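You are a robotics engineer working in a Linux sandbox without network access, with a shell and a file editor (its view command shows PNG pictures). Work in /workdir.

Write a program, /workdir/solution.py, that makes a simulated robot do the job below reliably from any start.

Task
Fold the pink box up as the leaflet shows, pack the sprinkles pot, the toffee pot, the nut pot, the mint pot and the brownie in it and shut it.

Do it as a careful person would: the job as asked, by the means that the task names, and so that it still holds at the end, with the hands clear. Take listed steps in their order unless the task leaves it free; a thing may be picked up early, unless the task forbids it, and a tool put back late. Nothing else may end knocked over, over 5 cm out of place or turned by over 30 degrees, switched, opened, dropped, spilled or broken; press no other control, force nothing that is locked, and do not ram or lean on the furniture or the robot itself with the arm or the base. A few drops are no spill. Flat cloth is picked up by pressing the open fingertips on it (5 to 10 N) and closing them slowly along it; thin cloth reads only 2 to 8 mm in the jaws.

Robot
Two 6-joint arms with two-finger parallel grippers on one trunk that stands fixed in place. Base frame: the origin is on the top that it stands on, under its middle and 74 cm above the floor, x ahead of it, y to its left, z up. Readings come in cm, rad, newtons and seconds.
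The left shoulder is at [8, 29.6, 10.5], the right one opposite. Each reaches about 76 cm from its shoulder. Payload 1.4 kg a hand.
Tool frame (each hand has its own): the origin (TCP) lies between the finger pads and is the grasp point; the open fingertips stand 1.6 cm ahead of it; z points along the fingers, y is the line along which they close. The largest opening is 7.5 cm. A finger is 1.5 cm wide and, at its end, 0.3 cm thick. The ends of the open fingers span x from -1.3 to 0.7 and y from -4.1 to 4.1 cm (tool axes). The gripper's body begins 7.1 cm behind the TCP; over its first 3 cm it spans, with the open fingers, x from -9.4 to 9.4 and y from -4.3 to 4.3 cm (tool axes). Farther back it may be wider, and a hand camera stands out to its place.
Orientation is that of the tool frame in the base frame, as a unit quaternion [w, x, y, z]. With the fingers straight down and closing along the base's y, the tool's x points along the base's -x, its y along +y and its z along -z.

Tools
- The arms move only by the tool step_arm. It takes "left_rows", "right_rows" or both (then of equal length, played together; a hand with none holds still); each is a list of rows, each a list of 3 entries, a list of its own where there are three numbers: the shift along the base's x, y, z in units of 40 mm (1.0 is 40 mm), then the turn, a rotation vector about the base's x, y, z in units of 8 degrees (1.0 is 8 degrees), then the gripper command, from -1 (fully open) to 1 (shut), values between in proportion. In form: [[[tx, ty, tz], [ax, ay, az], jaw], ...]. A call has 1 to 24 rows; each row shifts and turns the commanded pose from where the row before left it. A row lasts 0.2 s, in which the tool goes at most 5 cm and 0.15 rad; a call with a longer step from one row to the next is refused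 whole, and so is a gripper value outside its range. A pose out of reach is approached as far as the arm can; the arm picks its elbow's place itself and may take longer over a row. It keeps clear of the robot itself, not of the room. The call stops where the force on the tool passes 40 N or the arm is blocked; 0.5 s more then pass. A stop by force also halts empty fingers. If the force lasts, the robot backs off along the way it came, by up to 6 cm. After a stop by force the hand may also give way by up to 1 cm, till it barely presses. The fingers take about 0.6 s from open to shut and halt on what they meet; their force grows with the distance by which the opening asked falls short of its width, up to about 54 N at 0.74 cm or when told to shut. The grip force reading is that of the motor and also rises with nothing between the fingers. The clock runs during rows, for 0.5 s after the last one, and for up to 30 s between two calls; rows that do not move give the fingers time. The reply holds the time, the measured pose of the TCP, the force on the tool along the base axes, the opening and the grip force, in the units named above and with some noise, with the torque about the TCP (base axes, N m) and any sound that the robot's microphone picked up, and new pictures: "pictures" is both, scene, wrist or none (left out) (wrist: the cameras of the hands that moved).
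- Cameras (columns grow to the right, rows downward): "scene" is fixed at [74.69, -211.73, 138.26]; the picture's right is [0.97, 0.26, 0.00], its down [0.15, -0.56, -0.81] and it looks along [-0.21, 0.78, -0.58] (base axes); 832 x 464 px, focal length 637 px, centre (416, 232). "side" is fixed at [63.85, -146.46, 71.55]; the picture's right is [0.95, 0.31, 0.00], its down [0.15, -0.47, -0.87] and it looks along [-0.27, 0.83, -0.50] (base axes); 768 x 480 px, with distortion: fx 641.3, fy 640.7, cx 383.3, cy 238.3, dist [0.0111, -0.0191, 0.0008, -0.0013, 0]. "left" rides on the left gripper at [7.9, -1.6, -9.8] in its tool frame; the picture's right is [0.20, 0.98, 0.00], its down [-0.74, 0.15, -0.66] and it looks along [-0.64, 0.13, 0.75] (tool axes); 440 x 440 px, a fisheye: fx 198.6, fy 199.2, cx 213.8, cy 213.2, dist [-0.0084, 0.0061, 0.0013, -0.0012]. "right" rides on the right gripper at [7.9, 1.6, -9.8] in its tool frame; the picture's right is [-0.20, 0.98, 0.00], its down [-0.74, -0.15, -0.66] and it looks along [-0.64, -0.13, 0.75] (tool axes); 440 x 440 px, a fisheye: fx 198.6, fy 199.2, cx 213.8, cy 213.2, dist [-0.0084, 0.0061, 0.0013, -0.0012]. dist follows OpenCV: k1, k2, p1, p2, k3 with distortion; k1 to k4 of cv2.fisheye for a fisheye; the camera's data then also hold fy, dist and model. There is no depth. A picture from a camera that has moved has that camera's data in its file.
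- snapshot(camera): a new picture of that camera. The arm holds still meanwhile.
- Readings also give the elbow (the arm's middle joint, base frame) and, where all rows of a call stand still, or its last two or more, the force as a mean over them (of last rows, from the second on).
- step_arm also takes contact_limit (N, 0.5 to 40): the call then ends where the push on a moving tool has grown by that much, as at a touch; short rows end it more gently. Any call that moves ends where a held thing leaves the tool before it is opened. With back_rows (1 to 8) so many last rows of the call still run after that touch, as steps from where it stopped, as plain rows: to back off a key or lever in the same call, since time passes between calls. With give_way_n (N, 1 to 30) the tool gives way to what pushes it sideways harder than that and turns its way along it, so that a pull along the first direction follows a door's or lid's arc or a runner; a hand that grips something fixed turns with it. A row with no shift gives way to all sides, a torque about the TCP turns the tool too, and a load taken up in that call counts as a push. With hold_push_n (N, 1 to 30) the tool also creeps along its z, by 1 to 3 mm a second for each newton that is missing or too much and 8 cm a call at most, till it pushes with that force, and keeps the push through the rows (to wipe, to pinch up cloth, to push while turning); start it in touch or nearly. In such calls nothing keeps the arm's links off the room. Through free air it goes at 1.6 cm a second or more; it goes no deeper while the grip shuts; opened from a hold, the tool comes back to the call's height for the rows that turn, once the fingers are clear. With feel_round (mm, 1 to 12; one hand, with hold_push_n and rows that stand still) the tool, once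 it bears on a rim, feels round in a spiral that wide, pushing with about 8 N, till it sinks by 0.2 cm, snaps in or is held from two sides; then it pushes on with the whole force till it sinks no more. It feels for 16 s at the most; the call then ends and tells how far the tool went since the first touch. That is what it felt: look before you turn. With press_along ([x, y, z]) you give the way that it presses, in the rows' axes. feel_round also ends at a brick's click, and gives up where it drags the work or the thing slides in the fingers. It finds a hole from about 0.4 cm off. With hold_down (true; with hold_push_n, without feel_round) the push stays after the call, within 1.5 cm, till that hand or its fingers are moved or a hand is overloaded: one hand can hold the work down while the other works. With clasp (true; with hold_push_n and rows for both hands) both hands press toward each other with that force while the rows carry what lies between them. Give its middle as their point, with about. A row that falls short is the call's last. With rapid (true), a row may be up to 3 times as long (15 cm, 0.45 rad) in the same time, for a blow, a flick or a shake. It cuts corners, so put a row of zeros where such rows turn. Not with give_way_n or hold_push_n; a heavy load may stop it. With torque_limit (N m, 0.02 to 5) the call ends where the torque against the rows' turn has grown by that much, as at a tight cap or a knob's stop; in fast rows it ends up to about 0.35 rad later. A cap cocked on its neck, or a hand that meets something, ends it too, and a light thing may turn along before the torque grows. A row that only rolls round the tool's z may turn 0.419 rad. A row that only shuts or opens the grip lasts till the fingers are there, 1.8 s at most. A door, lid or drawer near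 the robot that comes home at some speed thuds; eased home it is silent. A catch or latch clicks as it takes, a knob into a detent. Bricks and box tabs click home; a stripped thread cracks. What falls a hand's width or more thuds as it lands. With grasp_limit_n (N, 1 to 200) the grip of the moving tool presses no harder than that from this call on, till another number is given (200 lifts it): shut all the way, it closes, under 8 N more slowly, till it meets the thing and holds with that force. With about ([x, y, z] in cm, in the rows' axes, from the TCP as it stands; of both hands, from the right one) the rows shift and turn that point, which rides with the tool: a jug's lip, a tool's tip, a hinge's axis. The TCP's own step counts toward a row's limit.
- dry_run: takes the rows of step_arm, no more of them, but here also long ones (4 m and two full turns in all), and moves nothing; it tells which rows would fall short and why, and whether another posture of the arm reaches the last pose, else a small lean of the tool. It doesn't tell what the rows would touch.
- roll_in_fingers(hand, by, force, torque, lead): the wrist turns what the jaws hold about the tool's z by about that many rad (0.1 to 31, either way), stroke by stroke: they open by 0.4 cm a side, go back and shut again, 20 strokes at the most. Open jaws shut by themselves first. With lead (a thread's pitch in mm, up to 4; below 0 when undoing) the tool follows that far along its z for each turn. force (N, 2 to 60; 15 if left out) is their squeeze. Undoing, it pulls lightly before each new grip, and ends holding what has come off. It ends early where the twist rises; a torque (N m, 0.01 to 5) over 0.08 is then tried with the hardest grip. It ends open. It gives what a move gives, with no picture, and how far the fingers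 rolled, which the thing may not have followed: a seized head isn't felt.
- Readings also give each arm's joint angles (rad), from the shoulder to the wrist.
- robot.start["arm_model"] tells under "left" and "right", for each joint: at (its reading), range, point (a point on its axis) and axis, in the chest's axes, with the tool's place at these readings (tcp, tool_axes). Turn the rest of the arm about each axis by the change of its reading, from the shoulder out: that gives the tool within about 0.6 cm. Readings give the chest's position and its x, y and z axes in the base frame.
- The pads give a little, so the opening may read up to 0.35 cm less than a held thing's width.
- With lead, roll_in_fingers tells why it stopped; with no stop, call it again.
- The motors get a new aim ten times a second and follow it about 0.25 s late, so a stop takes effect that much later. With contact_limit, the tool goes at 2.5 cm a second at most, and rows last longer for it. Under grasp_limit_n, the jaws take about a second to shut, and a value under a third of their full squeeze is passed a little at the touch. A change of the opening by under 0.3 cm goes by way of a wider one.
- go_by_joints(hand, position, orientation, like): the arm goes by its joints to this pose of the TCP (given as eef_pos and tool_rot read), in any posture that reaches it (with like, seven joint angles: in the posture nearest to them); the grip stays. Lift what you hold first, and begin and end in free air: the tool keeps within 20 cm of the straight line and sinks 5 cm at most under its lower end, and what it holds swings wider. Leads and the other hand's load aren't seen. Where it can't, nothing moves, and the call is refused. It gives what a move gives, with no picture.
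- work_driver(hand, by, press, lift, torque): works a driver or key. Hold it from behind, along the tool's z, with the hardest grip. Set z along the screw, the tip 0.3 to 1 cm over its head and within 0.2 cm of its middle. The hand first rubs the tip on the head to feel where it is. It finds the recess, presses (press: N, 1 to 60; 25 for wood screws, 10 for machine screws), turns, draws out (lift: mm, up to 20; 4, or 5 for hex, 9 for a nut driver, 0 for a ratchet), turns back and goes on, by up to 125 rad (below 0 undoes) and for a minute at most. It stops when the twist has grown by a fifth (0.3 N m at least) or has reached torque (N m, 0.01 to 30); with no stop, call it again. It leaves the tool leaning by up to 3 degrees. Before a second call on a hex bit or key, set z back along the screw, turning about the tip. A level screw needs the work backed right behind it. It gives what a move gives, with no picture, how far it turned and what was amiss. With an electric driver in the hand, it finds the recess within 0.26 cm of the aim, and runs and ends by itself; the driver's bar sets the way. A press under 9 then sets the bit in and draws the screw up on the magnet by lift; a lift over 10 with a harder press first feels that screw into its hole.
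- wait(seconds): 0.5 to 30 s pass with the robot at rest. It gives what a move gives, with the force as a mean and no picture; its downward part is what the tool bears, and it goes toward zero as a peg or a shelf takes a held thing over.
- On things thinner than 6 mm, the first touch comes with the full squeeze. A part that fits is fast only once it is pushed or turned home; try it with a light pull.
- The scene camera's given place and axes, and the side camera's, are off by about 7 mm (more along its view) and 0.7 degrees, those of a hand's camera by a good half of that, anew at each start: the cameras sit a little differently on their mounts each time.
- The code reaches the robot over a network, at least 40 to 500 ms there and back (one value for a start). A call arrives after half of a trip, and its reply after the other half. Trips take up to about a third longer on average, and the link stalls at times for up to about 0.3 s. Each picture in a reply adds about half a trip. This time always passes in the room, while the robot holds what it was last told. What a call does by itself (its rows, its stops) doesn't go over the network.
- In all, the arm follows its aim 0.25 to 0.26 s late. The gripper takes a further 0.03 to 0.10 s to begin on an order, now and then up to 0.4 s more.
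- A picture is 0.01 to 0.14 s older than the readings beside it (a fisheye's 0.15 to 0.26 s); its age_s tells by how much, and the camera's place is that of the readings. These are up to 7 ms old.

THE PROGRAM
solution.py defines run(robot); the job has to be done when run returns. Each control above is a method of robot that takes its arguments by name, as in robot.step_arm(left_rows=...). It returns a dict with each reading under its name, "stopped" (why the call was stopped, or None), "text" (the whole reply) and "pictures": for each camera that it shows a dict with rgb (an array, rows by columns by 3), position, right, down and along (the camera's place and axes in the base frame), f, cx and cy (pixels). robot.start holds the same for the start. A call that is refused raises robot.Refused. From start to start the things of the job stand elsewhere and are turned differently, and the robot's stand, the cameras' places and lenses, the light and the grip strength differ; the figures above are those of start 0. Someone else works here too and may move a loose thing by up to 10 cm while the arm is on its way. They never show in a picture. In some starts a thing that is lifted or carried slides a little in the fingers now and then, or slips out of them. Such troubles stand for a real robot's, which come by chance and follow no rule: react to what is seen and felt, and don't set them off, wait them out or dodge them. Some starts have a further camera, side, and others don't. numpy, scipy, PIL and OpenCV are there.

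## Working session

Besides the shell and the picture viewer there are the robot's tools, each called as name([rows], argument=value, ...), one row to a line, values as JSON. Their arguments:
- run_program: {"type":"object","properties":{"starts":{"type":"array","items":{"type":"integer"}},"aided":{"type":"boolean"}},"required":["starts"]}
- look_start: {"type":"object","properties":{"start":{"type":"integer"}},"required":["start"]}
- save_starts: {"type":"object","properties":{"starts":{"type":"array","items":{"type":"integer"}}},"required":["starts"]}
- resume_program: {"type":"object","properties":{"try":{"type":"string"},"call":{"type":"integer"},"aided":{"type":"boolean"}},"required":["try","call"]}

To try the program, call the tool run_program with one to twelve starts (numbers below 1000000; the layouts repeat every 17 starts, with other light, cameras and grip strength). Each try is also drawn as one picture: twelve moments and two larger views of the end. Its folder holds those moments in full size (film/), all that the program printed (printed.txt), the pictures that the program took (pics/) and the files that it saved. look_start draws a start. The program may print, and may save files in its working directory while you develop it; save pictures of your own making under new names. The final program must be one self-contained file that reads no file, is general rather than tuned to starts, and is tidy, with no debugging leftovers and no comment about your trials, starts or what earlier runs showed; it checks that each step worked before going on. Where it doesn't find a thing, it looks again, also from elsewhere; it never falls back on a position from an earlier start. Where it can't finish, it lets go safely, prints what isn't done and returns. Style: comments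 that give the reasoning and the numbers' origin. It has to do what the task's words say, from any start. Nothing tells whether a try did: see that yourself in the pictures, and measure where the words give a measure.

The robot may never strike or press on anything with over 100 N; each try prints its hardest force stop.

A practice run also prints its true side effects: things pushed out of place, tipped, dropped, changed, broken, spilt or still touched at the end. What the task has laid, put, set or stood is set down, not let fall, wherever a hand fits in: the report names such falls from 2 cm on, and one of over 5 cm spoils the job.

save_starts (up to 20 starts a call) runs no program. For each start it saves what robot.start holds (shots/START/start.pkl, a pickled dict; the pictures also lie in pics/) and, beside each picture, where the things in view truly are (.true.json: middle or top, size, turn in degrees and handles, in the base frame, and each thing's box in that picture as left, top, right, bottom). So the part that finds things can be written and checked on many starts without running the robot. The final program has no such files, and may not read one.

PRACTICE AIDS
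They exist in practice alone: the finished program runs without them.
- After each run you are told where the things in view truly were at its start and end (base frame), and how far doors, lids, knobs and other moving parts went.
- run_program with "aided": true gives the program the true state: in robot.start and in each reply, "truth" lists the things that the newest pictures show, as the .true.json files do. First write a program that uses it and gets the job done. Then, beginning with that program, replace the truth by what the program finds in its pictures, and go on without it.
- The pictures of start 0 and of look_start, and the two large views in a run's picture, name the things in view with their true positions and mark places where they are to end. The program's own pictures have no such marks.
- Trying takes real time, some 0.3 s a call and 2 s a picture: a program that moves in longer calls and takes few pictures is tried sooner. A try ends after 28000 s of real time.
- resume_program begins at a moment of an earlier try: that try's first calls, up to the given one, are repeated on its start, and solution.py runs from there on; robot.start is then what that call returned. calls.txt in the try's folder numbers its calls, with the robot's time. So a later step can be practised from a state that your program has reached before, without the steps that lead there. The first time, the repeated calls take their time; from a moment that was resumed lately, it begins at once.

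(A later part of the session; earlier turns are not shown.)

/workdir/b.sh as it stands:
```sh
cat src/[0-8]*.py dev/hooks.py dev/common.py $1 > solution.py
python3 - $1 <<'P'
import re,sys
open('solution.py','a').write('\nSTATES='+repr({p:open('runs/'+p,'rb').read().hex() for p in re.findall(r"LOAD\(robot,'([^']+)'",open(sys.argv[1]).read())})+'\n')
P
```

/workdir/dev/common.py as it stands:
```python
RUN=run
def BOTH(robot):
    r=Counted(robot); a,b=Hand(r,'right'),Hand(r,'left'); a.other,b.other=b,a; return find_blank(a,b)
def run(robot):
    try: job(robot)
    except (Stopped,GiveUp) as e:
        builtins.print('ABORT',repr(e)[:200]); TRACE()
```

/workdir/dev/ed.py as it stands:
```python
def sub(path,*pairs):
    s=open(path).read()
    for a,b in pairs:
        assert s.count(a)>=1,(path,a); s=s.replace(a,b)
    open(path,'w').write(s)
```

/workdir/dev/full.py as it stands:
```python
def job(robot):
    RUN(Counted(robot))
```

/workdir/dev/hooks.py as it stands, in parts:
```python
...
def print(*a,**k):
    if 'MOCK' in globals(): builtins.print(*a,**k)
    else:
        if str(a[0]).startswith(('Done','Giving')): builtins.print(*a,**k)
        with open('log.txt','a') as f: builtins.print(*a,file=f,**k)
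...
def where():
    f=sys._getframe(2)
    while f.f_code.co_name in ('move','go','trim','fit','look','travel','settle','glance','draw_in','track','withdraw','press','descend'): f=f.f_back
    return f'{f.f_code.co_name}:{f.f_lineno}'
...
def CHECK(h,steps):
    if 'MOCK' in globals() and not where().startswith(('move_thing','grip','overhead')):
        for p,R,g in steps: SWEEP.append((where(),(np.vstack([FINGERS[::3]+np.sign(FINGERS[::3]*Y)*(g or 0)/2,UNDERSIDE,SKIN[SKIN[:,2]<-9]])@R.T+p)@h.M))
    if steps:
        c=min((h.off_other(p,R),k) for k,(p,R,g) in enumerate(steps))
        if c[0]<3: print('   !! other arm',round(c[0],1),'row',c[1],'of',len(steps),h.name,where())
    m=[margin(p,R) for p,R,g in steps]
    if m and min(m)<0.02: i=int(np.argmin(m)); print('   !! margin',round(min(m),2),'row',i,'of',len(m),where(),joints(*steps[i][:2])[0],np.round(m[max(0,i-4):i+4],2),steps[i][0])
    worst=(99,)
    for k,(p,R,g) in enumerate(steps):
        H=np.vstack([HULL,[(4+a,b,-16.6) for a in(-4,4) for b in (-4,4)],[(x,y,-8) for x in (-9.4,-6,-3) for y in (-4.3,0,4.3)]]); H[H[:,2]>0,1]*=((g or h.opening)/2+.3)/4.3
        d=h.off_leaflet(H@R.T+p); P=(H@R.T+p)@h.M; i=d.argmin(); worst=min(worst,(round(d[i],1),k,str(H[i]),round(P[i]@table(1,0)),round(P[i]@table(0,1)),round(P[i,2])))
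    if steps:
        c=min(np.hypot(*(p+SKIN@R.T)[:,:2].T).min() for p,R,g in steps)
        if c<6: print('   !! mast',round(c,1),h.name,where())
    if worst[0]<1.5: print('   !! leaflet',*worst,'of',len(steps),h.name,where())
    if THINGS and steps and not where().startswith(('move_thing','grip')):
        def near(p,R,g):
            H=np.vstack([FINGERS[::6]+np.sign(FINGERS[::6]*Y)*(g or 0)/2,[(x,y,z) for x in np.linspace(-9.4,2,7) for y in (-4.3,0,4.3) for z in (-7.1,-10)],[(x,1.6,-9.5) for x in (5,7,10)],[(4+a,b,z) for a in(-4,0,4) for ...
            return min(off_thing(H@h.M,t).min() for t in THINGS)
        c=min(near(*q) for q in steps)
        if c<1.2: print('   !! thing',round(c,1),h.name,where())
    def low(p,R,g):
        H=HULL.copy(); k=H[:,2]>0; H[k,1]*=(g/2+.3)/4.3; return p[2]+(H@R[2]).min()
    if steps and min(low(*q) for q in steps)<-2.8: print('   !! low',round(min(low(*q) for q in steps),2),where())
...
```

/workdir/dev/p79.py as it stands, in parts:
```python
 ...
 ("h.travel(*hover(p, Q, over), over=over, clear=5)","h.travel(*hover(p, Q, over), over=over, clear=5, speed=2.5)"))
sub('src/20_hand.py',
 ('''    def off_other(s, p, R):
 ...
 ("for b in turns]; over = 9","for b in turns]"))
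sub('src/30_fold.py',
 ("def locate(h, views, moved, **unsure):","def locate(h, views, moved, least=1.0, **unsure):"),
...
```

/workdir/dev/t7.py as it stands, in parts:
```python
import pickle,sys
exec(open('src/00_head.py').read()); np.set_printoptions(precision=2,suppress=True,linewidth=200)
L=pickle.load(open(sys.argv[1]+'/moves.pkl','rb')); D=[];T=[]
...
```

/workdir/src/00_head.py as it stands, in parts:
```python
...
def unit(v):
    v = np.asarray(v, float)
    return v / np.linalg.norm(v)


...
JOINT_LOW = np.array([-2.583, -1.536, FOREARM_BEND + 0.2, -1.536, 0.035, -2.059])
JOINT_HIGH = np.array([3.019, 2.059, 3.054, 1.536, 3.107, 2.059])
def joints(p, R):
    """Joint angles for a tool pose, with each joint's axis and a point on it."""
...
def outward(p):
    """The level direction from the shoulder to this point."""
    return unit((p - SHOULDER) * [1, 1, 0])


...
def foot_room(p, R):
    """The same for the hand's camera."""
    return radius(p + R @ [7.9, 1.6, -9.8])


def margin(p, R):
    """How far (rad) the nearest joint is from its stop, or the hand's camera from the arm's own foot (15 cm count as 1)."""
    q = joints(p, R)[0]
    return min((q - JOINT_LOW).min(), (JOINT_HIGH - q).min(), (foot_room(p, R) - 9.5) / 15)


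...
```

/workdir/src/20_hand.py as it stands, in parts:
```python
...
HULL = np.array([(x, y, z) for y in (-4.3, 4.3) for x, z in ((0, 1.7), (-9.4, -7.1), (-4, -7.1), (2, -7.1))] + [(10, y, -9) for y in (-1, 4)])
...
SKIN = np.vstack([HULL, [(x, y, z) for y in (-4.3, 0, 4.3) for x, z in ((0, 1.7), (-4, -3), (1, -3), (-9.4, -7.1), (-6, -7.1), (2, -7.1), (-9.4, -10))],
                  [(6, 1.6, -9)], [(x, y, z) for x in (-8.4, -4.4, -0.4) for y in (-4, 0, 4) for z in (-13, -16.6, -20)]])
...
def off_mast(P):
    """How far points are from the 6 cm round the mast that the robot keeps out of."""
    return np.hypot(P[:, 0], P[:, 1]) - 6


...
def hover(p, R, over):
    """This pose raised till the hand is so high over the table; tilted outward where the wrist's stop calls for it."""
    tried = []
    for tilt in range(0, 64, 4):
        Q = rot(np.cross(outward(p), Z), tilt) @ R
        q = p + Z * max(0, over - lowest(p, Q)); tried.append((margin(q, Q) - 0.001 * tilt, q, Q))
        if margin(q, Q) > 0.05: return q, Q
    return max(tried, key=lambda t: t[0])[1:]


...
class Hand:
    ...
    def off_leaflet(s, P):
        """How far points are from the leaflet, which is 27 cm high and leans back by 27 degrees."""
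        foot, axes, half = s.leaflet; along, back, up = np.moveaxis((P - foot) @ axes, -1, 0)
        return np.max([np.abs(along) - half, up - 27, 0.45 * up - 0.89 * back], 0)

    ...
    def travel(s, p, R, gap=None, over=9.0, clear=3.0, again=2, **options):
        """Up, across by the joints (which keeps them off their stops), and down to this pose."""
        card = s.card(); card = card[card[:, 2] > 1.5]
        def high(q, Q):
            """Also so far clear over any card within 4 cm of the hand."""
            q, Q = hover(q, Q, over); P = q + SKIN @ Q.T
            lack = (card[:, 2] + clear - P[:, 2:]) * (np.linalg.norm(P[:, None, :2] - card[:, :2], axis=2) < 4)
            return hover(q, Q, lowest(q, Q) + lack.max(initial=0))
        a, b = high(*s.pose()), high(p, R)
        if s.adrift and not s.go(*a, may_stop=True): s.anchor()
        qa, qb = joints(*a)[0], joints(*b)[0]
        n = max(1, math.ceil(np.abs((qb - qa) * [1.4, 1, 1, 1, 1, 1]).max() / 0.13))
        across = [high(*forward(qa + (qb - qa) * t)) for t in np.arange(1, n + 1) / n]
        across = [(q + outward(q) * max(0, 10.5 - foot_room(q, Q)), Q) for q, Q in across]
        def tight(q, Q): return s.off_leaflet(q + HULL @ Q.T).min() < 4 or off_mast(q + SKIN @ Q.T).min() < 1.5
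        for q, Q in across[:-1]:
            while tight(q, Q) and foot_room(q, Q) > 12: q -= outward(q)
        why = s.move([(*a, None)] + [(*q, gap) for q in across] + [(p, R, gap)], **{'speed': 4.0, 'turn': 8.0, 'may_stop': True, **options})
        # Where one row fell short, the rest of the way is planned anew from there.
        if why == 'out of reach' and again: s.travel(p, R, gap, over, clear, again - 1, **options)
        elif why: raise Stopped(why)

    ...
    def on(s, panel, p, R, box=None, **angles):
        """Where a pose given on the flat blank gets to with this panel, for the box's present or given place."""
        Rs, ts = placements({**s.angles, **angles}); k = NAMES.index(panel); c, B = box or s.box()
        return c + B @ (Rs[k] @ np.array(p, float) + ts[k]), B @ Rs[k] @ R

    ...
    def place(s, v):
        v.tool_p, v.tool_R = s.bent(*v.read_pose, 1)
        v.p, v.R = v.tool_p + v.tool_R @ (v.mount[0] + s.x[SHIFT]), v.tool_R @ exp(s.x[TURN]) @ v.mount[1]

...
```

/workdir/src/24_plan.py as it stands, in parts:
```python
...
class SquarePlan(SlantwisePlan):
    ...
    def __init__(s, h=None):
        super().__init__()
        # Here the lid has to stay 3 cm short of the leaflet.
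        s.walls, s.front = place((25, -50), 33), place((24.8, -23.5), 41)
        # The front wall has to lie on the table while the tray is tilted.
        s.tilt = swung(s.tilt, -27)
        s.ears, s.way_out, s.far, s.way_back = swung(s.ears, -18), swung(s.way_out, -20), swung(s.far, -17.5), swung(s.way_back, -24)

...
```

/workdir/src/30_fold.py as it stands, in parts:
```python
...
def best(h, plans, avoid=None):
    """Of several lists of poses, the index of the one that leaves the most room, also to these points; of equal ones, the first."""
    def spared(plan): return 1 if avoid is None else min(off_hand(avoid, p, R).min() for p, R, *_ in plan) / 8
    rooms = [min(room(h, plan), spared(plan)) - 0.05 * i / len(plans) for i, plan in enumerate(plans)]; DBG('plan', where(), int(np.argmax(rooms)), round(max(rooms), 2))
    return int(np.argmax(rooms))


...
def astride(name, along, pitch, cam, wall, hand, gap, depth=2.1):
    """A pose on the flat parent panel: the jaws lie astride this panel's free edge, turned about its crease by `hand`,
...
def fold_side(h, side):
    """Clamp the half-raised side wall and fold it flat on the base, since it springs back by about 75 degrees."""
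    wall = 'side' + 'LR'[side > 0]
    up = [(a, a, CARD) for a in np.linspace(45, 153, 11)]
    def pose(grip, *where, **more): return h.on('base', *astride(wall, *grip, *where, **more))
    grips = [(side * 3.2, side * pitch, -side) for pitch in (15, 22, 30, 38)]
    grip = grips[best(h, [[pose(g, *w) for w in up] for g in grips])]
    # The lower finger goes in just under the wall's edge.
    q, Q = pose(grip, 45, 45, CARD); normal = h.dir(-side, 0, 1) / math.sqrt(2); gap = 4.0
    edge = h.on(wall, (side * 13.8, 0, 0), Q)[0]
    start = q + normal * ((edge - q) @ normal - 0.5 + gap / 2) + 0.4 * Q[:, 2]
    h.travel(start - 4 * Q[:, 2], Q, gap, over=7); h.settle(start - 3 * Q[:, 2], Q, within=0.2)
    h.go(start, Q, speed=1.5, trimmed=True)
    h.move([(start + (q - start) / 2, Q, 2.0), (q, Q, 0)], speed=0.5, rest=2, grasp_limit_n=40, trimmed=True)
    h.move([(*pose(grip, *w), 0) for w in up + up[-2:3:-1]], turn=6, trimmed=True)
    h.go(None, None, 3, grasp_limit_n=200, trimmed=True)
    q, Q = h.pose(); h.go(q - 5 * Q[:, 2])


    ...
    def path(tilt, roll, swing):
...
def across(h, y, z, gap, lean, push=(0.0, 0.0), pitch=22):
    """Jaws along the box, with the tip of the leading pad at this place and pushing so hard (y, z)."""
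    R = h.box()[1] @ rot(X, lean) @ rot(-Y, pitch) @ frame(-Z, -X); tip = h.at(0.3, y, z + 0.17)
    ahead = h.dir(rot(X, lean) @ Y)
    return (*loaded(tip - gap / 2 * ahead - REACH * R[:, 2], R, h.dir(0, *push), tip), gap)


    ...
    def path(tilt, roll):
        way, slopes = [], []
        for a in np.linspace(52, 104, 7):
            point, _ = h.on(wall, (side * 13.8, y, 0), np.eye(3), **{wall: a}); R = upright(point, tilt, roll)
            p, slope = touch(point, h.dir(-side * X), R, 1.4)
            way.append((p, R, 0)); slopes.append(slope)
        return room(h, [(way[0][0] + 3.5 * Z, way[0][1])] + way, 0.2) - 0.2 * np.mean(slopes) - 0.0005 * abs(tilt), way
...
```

```bash
cd /workdir && python3 - <<'E'
import sys; sys.path.insert(0,'dev')
from ed import sub
sub('dev/hooks.py',('''        c=min(np.hypot(*(p+SKIN@R.T)[:,:2].T).min() for p,R,g in steps)
        if c<6: print('   !! mast',round(c,1),h.name,where())''','''        D=np.array([np.hypot(*(p+SKIN@R.T)[:,:2].T) for p,R,g in steps]); k,i=np.unravel_index(D.argmin(),D.shape)
        if D.min()<6: print('   !! mast',D.min(1).round(0),SKIN[i],steps[k][0]+steps[k][1]@SKIN[i],h.name,where())'''),
("'of',len(steps),h.name,where())\n    m=","'of',len(steps),h.name,where(),steps[c[1]][0],joints(*steps[c[1]][:2])[0])\n    m="))
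E
sh b.sh dev/full.py;python3 dev/mock.py 1 | grep -E '!! (mast|other)'; grep -h "shut:" runs/078_start66/log.txt | head -3 | cut -c1-250
```

```text
   !! mast [26. 25. 24. 23. 22. 21. 19. 18. 16. 15. 13. 11.  9.  6.  5.  8.  7.  7.  6.  6.  7.  8.  7.  8.  8.  7.  7.] [-9.4  4.3 -7.1] [ 3.88 -3.45 21.67] right move_thing:1637
   !! mast [ 7.  7.  8.  8.  7.  7.  6.  6.  6.  7.  7.  7.  6.  7.  8.  9. 10. 11. 13. 14. 16. 17. 18. 19. 19.] [-9.4 -4.3 -7.1] [ 2.73 -4.86 17.03] right move_thing:1651
   !! other arm -2.9 row 13 of 34 left fold_ear:1402 [ 15.42 -47.81  24.15] [-0.6  -1.4   2.61  0.42  2.02 -0.56]
   !! mast [21. 20. 19. 18. 17. 16. 15. 14. 13. 12. 10.  9.  9.  9.  5.  2.  2.  5.  8.  5.  3.  2.  4.  7.  7.  7.  7.] [10. -1. -9.] [ 1.98 -0.83 21.25] right shut:1849
   !! other arm 2.7 row 2 of 3 right shut:1860 [32.32 32.54 14.56] [1.13 0.8  1.17 0.06 1.66 1.62]
   !! other arm 2.6 row 1 of 2 right shut:1860 [32.58 32.95 13.96] [1.13 0.84 1.09 0.13 1.65 1.62]
   !! other arm 2.6 row 0 of 2 right shut:1860 [32.7  33.12 13.63] [1.13 0.86 1.05 0.17 1.65 1.62]
   !! other arm 2.7 row 0 of 2 right shut:1860 [32.91 33.46 12.97] [1.13 0.9  0.97 0.24 1.65 1.63]
   !! other arm 2.8 row 0 of 2 right shut:1860 [33.09 33.74 12.27] [1.12 0.95 0.89 0.31 1.65 1.63]
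#732l shut:1640       t=1411 box[-4.72 34.4   3.91] err[ 0.04  0.57 -0.67] r[2.8 0.9 0.6] F[0. 1. 0.] o=0.03/0.00 g=45.9  
#733r shut:1641       t=1413 box[ -1.65 -11.19  11.16] err[ 0.34 -0.18  0.15] r[-0.8 -0.5  0.3] F[-2.  2. -2.] o=7.45/7.50 g=0.0  
#735r shut:1642       t=1419 box[-0.58 -8.63  9.99] err[-0.19  0.18  0.02] r[ 1.1  0.8 -1.1] F[ 1. -3.  1.] o=3.21/3.20 g=0.0  
```

```bash
cd /workdir && python3 - <<'E'
import sys; sys.path.insert(0,'dev')
from ed import sub
sub('src/20_hand.py',('''        def tight(q, Q): return s.off_leaflet(q + HULL @ Q.T).min() < 4 or off_mast(q + SKIN @ Q.T).min() < 1.5
        for q, Q in across[:-1]:
            while tight(q, Q) and foot_room(q, Q) > 12: q -= outward(q)
''','''        for q, Q in across[:-1]:
            while s.off_leaflet(q + HULL @ Q.T).min() < 4 and foot_room(q, Q) > 12: q -= outward(q)
            while off_mast(q + SKIN @ Q.T).min() < 1 and foot_room(q, Q) > 11: q += 0.5 * unit(q * [1, 1, 0])
'''),('if margin(q, Q) > 0.05: return q, Q','if slack(q, Q) > 0.05 and margin(q, Q) > 0: return q, Q'))
sub('src/00_head.py',('''def margin(p, R):
    """How far (rad) the nearest joint is from its stop, or the hand's camera from the arm's own foot (15 cm count as 1)."""
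    q = joints(p, R)[0]
    return min((q - JOINT_LOW).min(), (JOINT_HIGH - q).min(), (foot_room(p, R) - 9.5) / 15)
''','''def slack(p, R):
    """How far (rad) the nearest joint is from its stop."""
    q = joints(p, R)[0]
    return min((q - JOINT_LOW).min(), (JOINT_HIGH - q).min())


def margin(p, R):
    """The same, or how far the hand's camera is from the arm's own foot (15 cm count as 1)."""
    return min(slack(p, R), (foot_room(p, R) - 9.5) / 15)
'''))
sub('src/24_plan.py',('place((25, -50), 33)','place((25, -47), 37)'))
E
sh b.sh dev/full.py;python3 dev/mock.py 1 | grep -E '!!|fold_side|pinch|Done|Giv' & python3 dev/mock.py 10 | grep -E '!!|Done|Giv' > m10.txt; wait; echo; cat m10.txt
```

```text
plan pinch_ear:1242 4 0.28
plan pinch_ear:1242 0 0.3
   !! low -3.03 pinch_ear:1249
plan fold_side:1313 0 0.13
plan fold_side:1313 0 0.1
   !! margin -0.08 row 13 of 14 fold_side:1318 [-0.06  0.74  1.23  1.61  2.26  0.94] [ 0.13  0.12  0.05 -0.01 -0.08] [ 38.16 -39.66   6.75]
   !! margin -0.03 row 0 of 1 fold_side:1318 [-0.07  0.73  1.28  1.57  2.27  0.92] [-0.03] [ 37.8  -40.29   6.05]
   !! margin -0.03 row 0 of 1 fold_side:1318 [-0.07  0.73  1.28  1.57  2.27  0.92] [-0.03] [ 37.8  -40.29   6.05]
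   !! margin -0.03 row 0 of 1 fold_side:1318 [-0.07  0.73  1.28  1.57  2.27  0.92] [-0.03] [ 37.8  -40.29   6.05]
   !! margin -0.03 row 0 of 1 fold_side:1318 [-0.07  0.73  1.28  1.57  2.27  0.92] [-0.03] [ 37.8  -40.29   6.05]
   !! margin -0.02 row 12 of 13 carry:1346 [-1.25  0.78  1.11  1.55  1.36  0.21] [ 0.38  0.29  0.19  0.09 -0.02] [ 21.05 -61.56   6.16]
   !! other arm 2.7 row 2 of 3 right shut:1865 [32.32 32.54 14.56] [1.13 0.8  1.17 0.06 1.66 1.62]
   !! other arm 2.6 row 1 of 2 right shut:1865 [32.58 32.95 13.96] [1.13 0.84 1.09 0.13 1.65 1.62]
   !! other arm 2.6 row 0 of 2 right shut:1865 [32.7  33.12 13.63] [1.13 0.86 1.05 0.17 1.65 1.62]
   !! other arm 2.7 row 0 of 2 right shut:1865 [32.91 33.46 12.97] [1.13 0.9  0.97 0.24 1.65 1.63]
   !! other arm 2.8 row 0 of 2 right shut:1865 [33.09 33.74 12.27] [1.12 0.95 0.89 0.31 1.65 1.63]
Done: the box is folded, packed and shut.

   !! mast [12. 11. 10.  9.  7.  7.  7.  7.  8.  8.  7.  7.  7.  8.  7.  6.  6.] [ -0.4  -4.  -20. ] [ 5.    2.38 24.13] right move_thing:1642
   !! mast [6. 6.] [ -0.4  -4.  -20. ] [ 5.    2.43 22.57] right move_thing:1648
   !! mast [6.] [ -0.4  -4.  -20. ] [ 5.02  2.5  20.61] right move_thing:1649
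   !! mast [6.] [ -0.4  -4.  -20. ] [ 5.02  2.53 19.6 ] right move_thing:1649
   !! mast [6.] [ -0.4  -4.  -20. ] [ 5.03  2.56 18.69] right move_thing:1649
   !! mast [6.] [ -0.4  -4.  -20. ] [ 5.03  2.59 17.78] right move_thing:1649
   !! mast [6.] [ -0.4  -4.  -20. ] [ 5.03  2.57 17.77] right grip:634
   !! mast [6. 6. 7. 7. 7. 7. 7. 8. 8. 8.] [ -0.4  -4.  -20. ] [ 5.    2.42 22.12] right move_thing:1656
   !! low -2.86 pinch_ear:1249
   !! margin -0.04 row 12 of 13 carry:1346 [-0.87  0.8   1.08  1.58  1.4   0.12] [ 0.36  0.26  0.16  0.06 -0.04] [ 30.76 -54.24   6.16]
   !! leaflet -0.7 5 [ 2.  -4.3 -7.1] 23 17 7 of 8 left stand:1456
   !! leaflet 0.2 0 [ 2.  -4.3 -7.1] 23 17 7 of 6 left stand:1456
   !! leaflet 1.2 17 [ 0.   -4.05  1.7 ] 19 17 11 of 21 right move_thing:1642
   !! leaflet 1.4 2 [ 2.  -4.3 -7.1] 17 21 17 of 31 right move_thing:1656
   !! other arm 2.7 row 2 of 3 left shut:1865 [32.32 32.54 14.56] [1.13 0.8  1.17 0.06 1.66 1.62]
   !! other arm 2.6 row 1 of 2 left shut:1865 [32.58 32.95 13.96] [1.13 0.84 1.09 0.13 1.65 1.62]
   !! other arm 2.6 row 0 of 2 left shut:1865 [32.7  33.12 13.63] [1.13 0.86 1.05 0.17 1.65 1.62]
   !! other arm 2.7 row 0 of 2 left shut:1865 [32.91 33.46 12.97] [1.13 0.9  0.97 0.24 1.65 1.63]
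   !! other arm 2.8 row 0 of 2 left shut:1865 [33.09 33.74 12.27] [1.12 0.95 0.89 0.31 1.65 1.63]
Done: the box is folded, packed and shut.
```

```bash
cd /workdir && python3 - <<'E'
import sys; sys.path.insert(0,'dev')
from ed import sub
sub('src/30_fold.py',("grip = grips[best(h, [[pose(g, *w) for w in up] for g in grips])]","grip = grips[best(h, [[pose(g, 45, 45, 3, -0.6)] + [pose(g, *w) for w in up] for g in grips])]"),
("def pose(grip, *where, **more): return h.on('base', *astride(wall, *grip, *where, **more))","def pose(grip, *how): return h.on('base', *astride(wall, *grip, *how))"))
E
sh b.sh dev/full.py;python3 dev/mock.py 1 | grep -E 'fold_side|Done|Giv' & python3 dev/mock.py 39 | grep -E 'fold_side|Done|Giv|spots|thing' > m10.txt; wait; echo; cat m10.txt; sed -n 140,330p src/10_vision.py
```

```text
plan fold_side:1313 0 0.13
plan fold_side:1313 1 0.06
Done: the box is folded, packed and shut.

   spots 92
plan fold_side:1313 0 0.13
plan fold_side:1313 0 0.13
Done: the box is folded, packed and shut.
PANELS = make_panels()
NAMES = list(PANELS)
CREASES = NAMES[1:]
SLOTS = [[(side * 2.92, -8.73), (side * 6.53, -8.73), (side * 6.53, -8.28), (side * 2.92, -8.28)] for side in (-1, 1)]
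# A map of the flat blank, of so many cells a cm and from this corner on, tells which panel lies where.
GRID, CORNER = 20, np.array([-15.0, -21.0])


def make_map():
    ids = np.full((58 * GRID, 30 * GRID), -1, np.int16)
    for i, polygon in [(i, PANELS[n][3]) for i, n in enumerate(NAMES)] + [(-1, slot) for slot in SLOTS]:
        cv2.fillPoly(ids, [np.round((np.array(polygon) - CORNER) * GRID).astype(np.int32)], i)
    return ids


ID_MAP = make_map()


def panel_at(xy):
    ij = np.round(np.clip((np.asarray(xy) - CORNER) * GRID, 0, np.array(ID_MAP.shape[::-1]) - 1)).astype(int)
    return ID_MAP[ij[..., 1], ij[..., 0]]


# An edge is a cut, a crease that shows as a dark line, or the fold that is the finished front wall's outline.
CUT, LINE, FOLD = range(3)


def make_edges(step=0.45):
    """Points along every outline: panel, place, outward normal and kind."""
    edges = []
    for i, polygon, sense in [(i, PANELS[n][3], 1) for i, n in enumerate(NAMES)] + [(0, slot, -1) for slot in SLOTS]:
        corners = np.array(polygon, float)
        nexts = np.roll(corners, -1, 0)
        sense *= np.sign(np.sum(corners[:, 0] * nexts[:, 1] - corners[:, 1] * nexts[:, 0]))
        for a, b in zip(corners, nexts):
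            if np.linalg.norm(b - a) < 0.4:
                continue
            normal, count = sense * unit([b[1] - a[1], a[0] - b[0]]), max(1, int(np.linalg.norm(b - a) / step))
            for q in a + np.outer((np.arange(count) + 0.5) / count, b - a):
                j = panel_at(q + 0.1 * normal)
                if j < 0:
                    edges.append([i, *q, *normal, CUT])
                elif {NAMES[i], NAMES[j]} == {'front', 'top'}:
                    edges.append([i, *q, *normal, FOLD])
                # The two creases of the front wall's top lie too close together to be told apart as lines.
                elif PANELS[NAMES[j]][0] == NAMES[i] != 'top':
                    edges.append([i, *q, *normal, LINE])
    edges = np.array(edges)
    return edges[:, 0].astype(int), edges[:, 1:3], edges[:, 3:5], edges[:, 5].astype(int)


E_PANEL, E_XY, E_NORMAL, E_KIND = make_edges()
FACE_XY = np.mgrid[-14:15:1.0, -20:36:1.0].reshape(2, -1).T + 0.01
FACE_XY = FACE_XY[panel_at(FACE_XY) >= 0]


def axis_of(name):
    """A point on this panel's crease, and the crease's direction, on the flat blank."""
    _, at, out, _ = PANELS[name]
    return np.array([*at, CARD / 2]), np.array([out[1], -out[0], 0.0])


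def descendants(name):
    """The numbers of this panel and of all that hang on it."""
    family = [name]
    for n in NAMES:
        if PANELS[n][0] in family:
            family.append(n)
    return [NAMES.index(n) for n in family]


def placements(angles):
    """Rotation and shift of each panel (flat place -> box frame) for these crease angles in degrees."""
    Rs, ts = [np.eye(3)], [np.zeros(3)]
    for name in CREASES:
        k, (at, axis) = NAMES.index(PANELS[name][0]), axis_of(name)
        H = rot(axis, angles.get(name, 0.0))
        Rs.append(Rs[k] @ H)
        ts.append(Rs[k] @ (at - H @ at) + ts[k])
    return np.array(Rs), np.array(ts)


def folded(Rs, ts, panel, xy, z=CARD / 2):
    """Where points of the flat blank get to with their panels."""
    return np.einsum('nij,nj->ni', Rs[panel], np.column_stack([xy, np.broadcast_to(z, len(xy))])) + ts[panel]


def card_points(angles, names=NAMES):
    """Points along these panels' edges and all over their faces, in the box frame."""
    panel = np.r_[E_PANEL, panel_at(FACE_XY)]
    return folded(*placements(angles), panel, np.vstack([E_XY, FACE_XY]))[np.isin(panel, [NAMES.index(n) for n in names])]


# ---------------------------------------------------------------- laying the model on a picture
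def first_hit(Rs, ts, eye, rays):
    """Distance along the rays to the nearest card face, and its panel (-1: none)."""
    origin, d = np.einsum('kji,kj->ki', Rs, eye - ts), np.einsum('kji,nj->kni', Rs, rays)
    dz = np.where(np.abs(d[..., 2]) < 1e-6, 1e-6, d[..., 2])
    nearest = np.full(dz.shape, np.inf)
    for face in (0.0, CARD / 2, CARD):
        t = (face - origin[:, 2:3]) / dz
        hit = (t > 0) & (panel_at(origin[:, None, :2] + t[..., None] * d[..., :2]) == np.arange(len(Rs))[:, None])
        nearest = np.where(hit, np.minimum(nearest, t), nearest)
    return nearest.min(0), np.where(np.isfinite(nearest.min(0)), nearest.argmin(0), -1)


def edge_points(view, R, p, angles):
    """The model's edges that the camera (R, p in the box frame) would see. Plain ones have no card behind them."""
    def pixels(points):
        return view.lens((points - p) @ R)

    Rs, ts = placements(angles)
    eye = np.einsum('nji,nj->ni', Rs[E_PANEL], p - ts[E_PANEL])
    # Where a cut along the flutes shows, the pink ends at the far face of the card; a cut across them is not pink.
    facing = (np.sum((eye[:, :2] - E_XY) * E_NORMAL, 1) > 0) & (E_KIND == CUT) & (np.abs(E_NORMAL[:, 0]) < 0.7)
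    z = np.where(E_KIND == FOLD, CARD / 2, CARD * ((eye[:, 2] > CARD / 2) ^ facing))
    P = folded(Rs, ts, E_PANEL, E_XY, z)
    uv, distance = pixels(P), np.linalg.norm(P - p, axis=1)
    tangent = pixels(folded(Rs, ts, E_PANEL, E_XY + 0.1 * E_NORMAL[:, ::-1] * [-1, 1], z)) - uv
    size = np.linalg.norm(tangent, axis=1) + 1e-9
    n = tangent[:, ::-1] * [-1, 1] / size[:, None]
    n *= np.where(np.sum(n * (pixels(folded(Rs, ts, E_PANEL, E_XY - 0.3 * E_NORMAL)) - uv), 1) > 0, -1, 1)[:, None]
    # A fold's outline lies half the card's thickness outside its axis.
    rim = uv + n * np.where(E_KIND == FOLD, CARD / 2 * view.f[0] / distance, 0)[:, None]
    k = np.flatnonzero((sample(view.open, rim) > 0.99) & (((P - p) @ R)[:, 2] > 0.2 * distance) & (size > 0.12))
    _, within = first_hit(Rs, ts, p, view.local_rays(uv[k] - 1.0 * n[k]) @ R.T)
    far, behind = first_hit(Rs, ts, p, view.local_rays(rim[k] + 1.5 * n[k]) @ R.T)
    shows = (within == E_PANEL[k]) & np.choose(E_KIND[k], [far > distance[k] + 0.2, True, behind < 0])
    k = k[shows]
    return dict(k=k, P=P[k], uv=rim[k], n=n[k], plain=(behind[shows] < 0) & (E_KIND[k] != LINE), Rs=Rs, ts=ts)


def search(view, edges, reach):
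    """How many pixels along each normal, within this reach, the best edge in the picture lies, and its weight."""
    fine, plain, line = reach < 6, edges['plain'], E_KIND[edges['k']] == LINE
    step = 0.5 if fine else 1.0
    offsets, pad = np.arange(-reach - 3, reach + 3 + 1e-6, step), round(3 / step)
    uv = edges['uv'][:, None] + offsets[None, :, None] * edges['n'][:, None]

    def profile(image):
        values = sample(image, uv)
        return lambda d: values[:, pad + round(d / step):len(offsets) - pad + round(d / step)]

    pink, light, free = profile(view.pink), profile(view.light), profile(view.open)
    # Scores are in units of a clear edge: the pink falls by half, a line is 6 % darker, two faces differ by 8 %.
    level = light(-2) + 8
    on_card = pink(-2) / level > 0.18
    score = (pink(-1) - pink(1)) / np.maximum(pink(-3), 15) * on_card * (pink(3) < 0.7 * pink(-3)) / 0.5 * plain[:, None]
    if fine:
        shade = np.where(line[:, None], (light(-3) + light(3) - 2 * light(0)) / 0.12, np.abs(light(-1) - light(1)) / 0.08)
        score[~plain] = (shade / level * on_card * (pink(2) / (light(2) + 8) > 0.18))[~plain]
    score *= np.minimum(free(-2), free(2)) > 0.99
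    # Of clear edges the nearest; then up to its peak, and between the samples by a parabola.
    offsets, row = offsets[pad:-pad], np.arange(len(score))
    i = np.clip(np.argmax(np.minimum(score, 1.5) * (1 - 0.3 * (offsets / reach) ** 2) + 0.01 * score, 1), 1, len(offsets) - 2)
    for _ in range(3):
        i = np.clip(i + (score[row, i + 1] > score[row, i]) - (score[row, i - 1] > score[row, i]), 1, len(offsets) - 2)
    a, b, c = score[row, i - 1], score[row, i], score[row, i + 1]
    good = (b > 0.4) & (b >= a) & (b >= c)
    return offsets[i] + step * 0.5 * (a - c) / np.minimum(a - 2 * b + c, -1e-6) * good, good * np.minimum(b, 1) * np.where(plain, 1, 0.6)


def fit_card(view, R, p, angles, cov):
    """The change of camera pose (box frame) and crease angles that lays the model on the picture; cov is their spread beforehand."""
    x, prior = np.zeros(len(cov)), np.linalg.inv(cov)
    for reach in (30, 22, 14, 8, 5, 3, 2.5):
        e = edge_points(view, R, p, angles)
        if len(e['k']) < 8:
            return None
        d, w = search(view, e, reach)
        # G: pixels across the edge for a cm in space; J: the same for each unknown.
        Q = (e['P'] - p) @ R
        G = np.stack([np.sum((view.lens(Q + 0.01 * a) - view.lens(Q)) * e['n'], 1) / 0.01 for a in np.eye(3)], 1) @ R.T
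        columns = [np.cross(G, e['P'] - p), -G]
        for name in CREASES:
            k, (at, axis) = NAMES.index(name), axis_of(name)
            swing = np.cross(e['Rs'][k] @ axis, e['P'] - e['Rs'][k] @ at - e['ts'][k])
            columns.append((np.sum(G * swing, 1) * np.isin(E_PANEL[e['k']], descendants(name)))[:, None])
        J, dx, noise = np.hstack(columns), np.zeros(len(x)), max(reach / 8, 0.5)
        # Ever narrower weights shed the false edges.
        for wide in (6, 3, 2, 1.5, 1.2, 1.2):
            W = w / (1 + ((d - J @ dx) / (noise * wide)) ** 2) ** 2 / (2 * noise) ** 2
            A = J.T @ (J * W[:, None]) + prior
            dx = np.linalg.solve(A, J.T @ (W * d) - prior @ x)
        x, R, p = x + dx, exp(dx[:3]) @ R, p + dx[3:6]
        angles = {name: angles[name] + math.degrees(a) for name, a in zip(CREASES, dx[6:])}
    hit = (w > 0) & (np.abs(d - J @ dx) < 1.2)
    # An outline against the table nearly always shows; a crease or an edge against other card often does not.
    score = np.where(e['plain'], np.where(hit, 1.0, -1.0), np.where(hit, 0.6, -0.25)).sum()
    return dict(x=x, cov=np.linalg.inv(A), hit=hit, plain=e['plain'], score=score, R=R, p=p, angles=angles, e=e)
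```

```bash
cd /workdir && sh b.sh dev/full.py && python3 -c "import solution" && cp -r src src_1315
```

```text
(no output)
```

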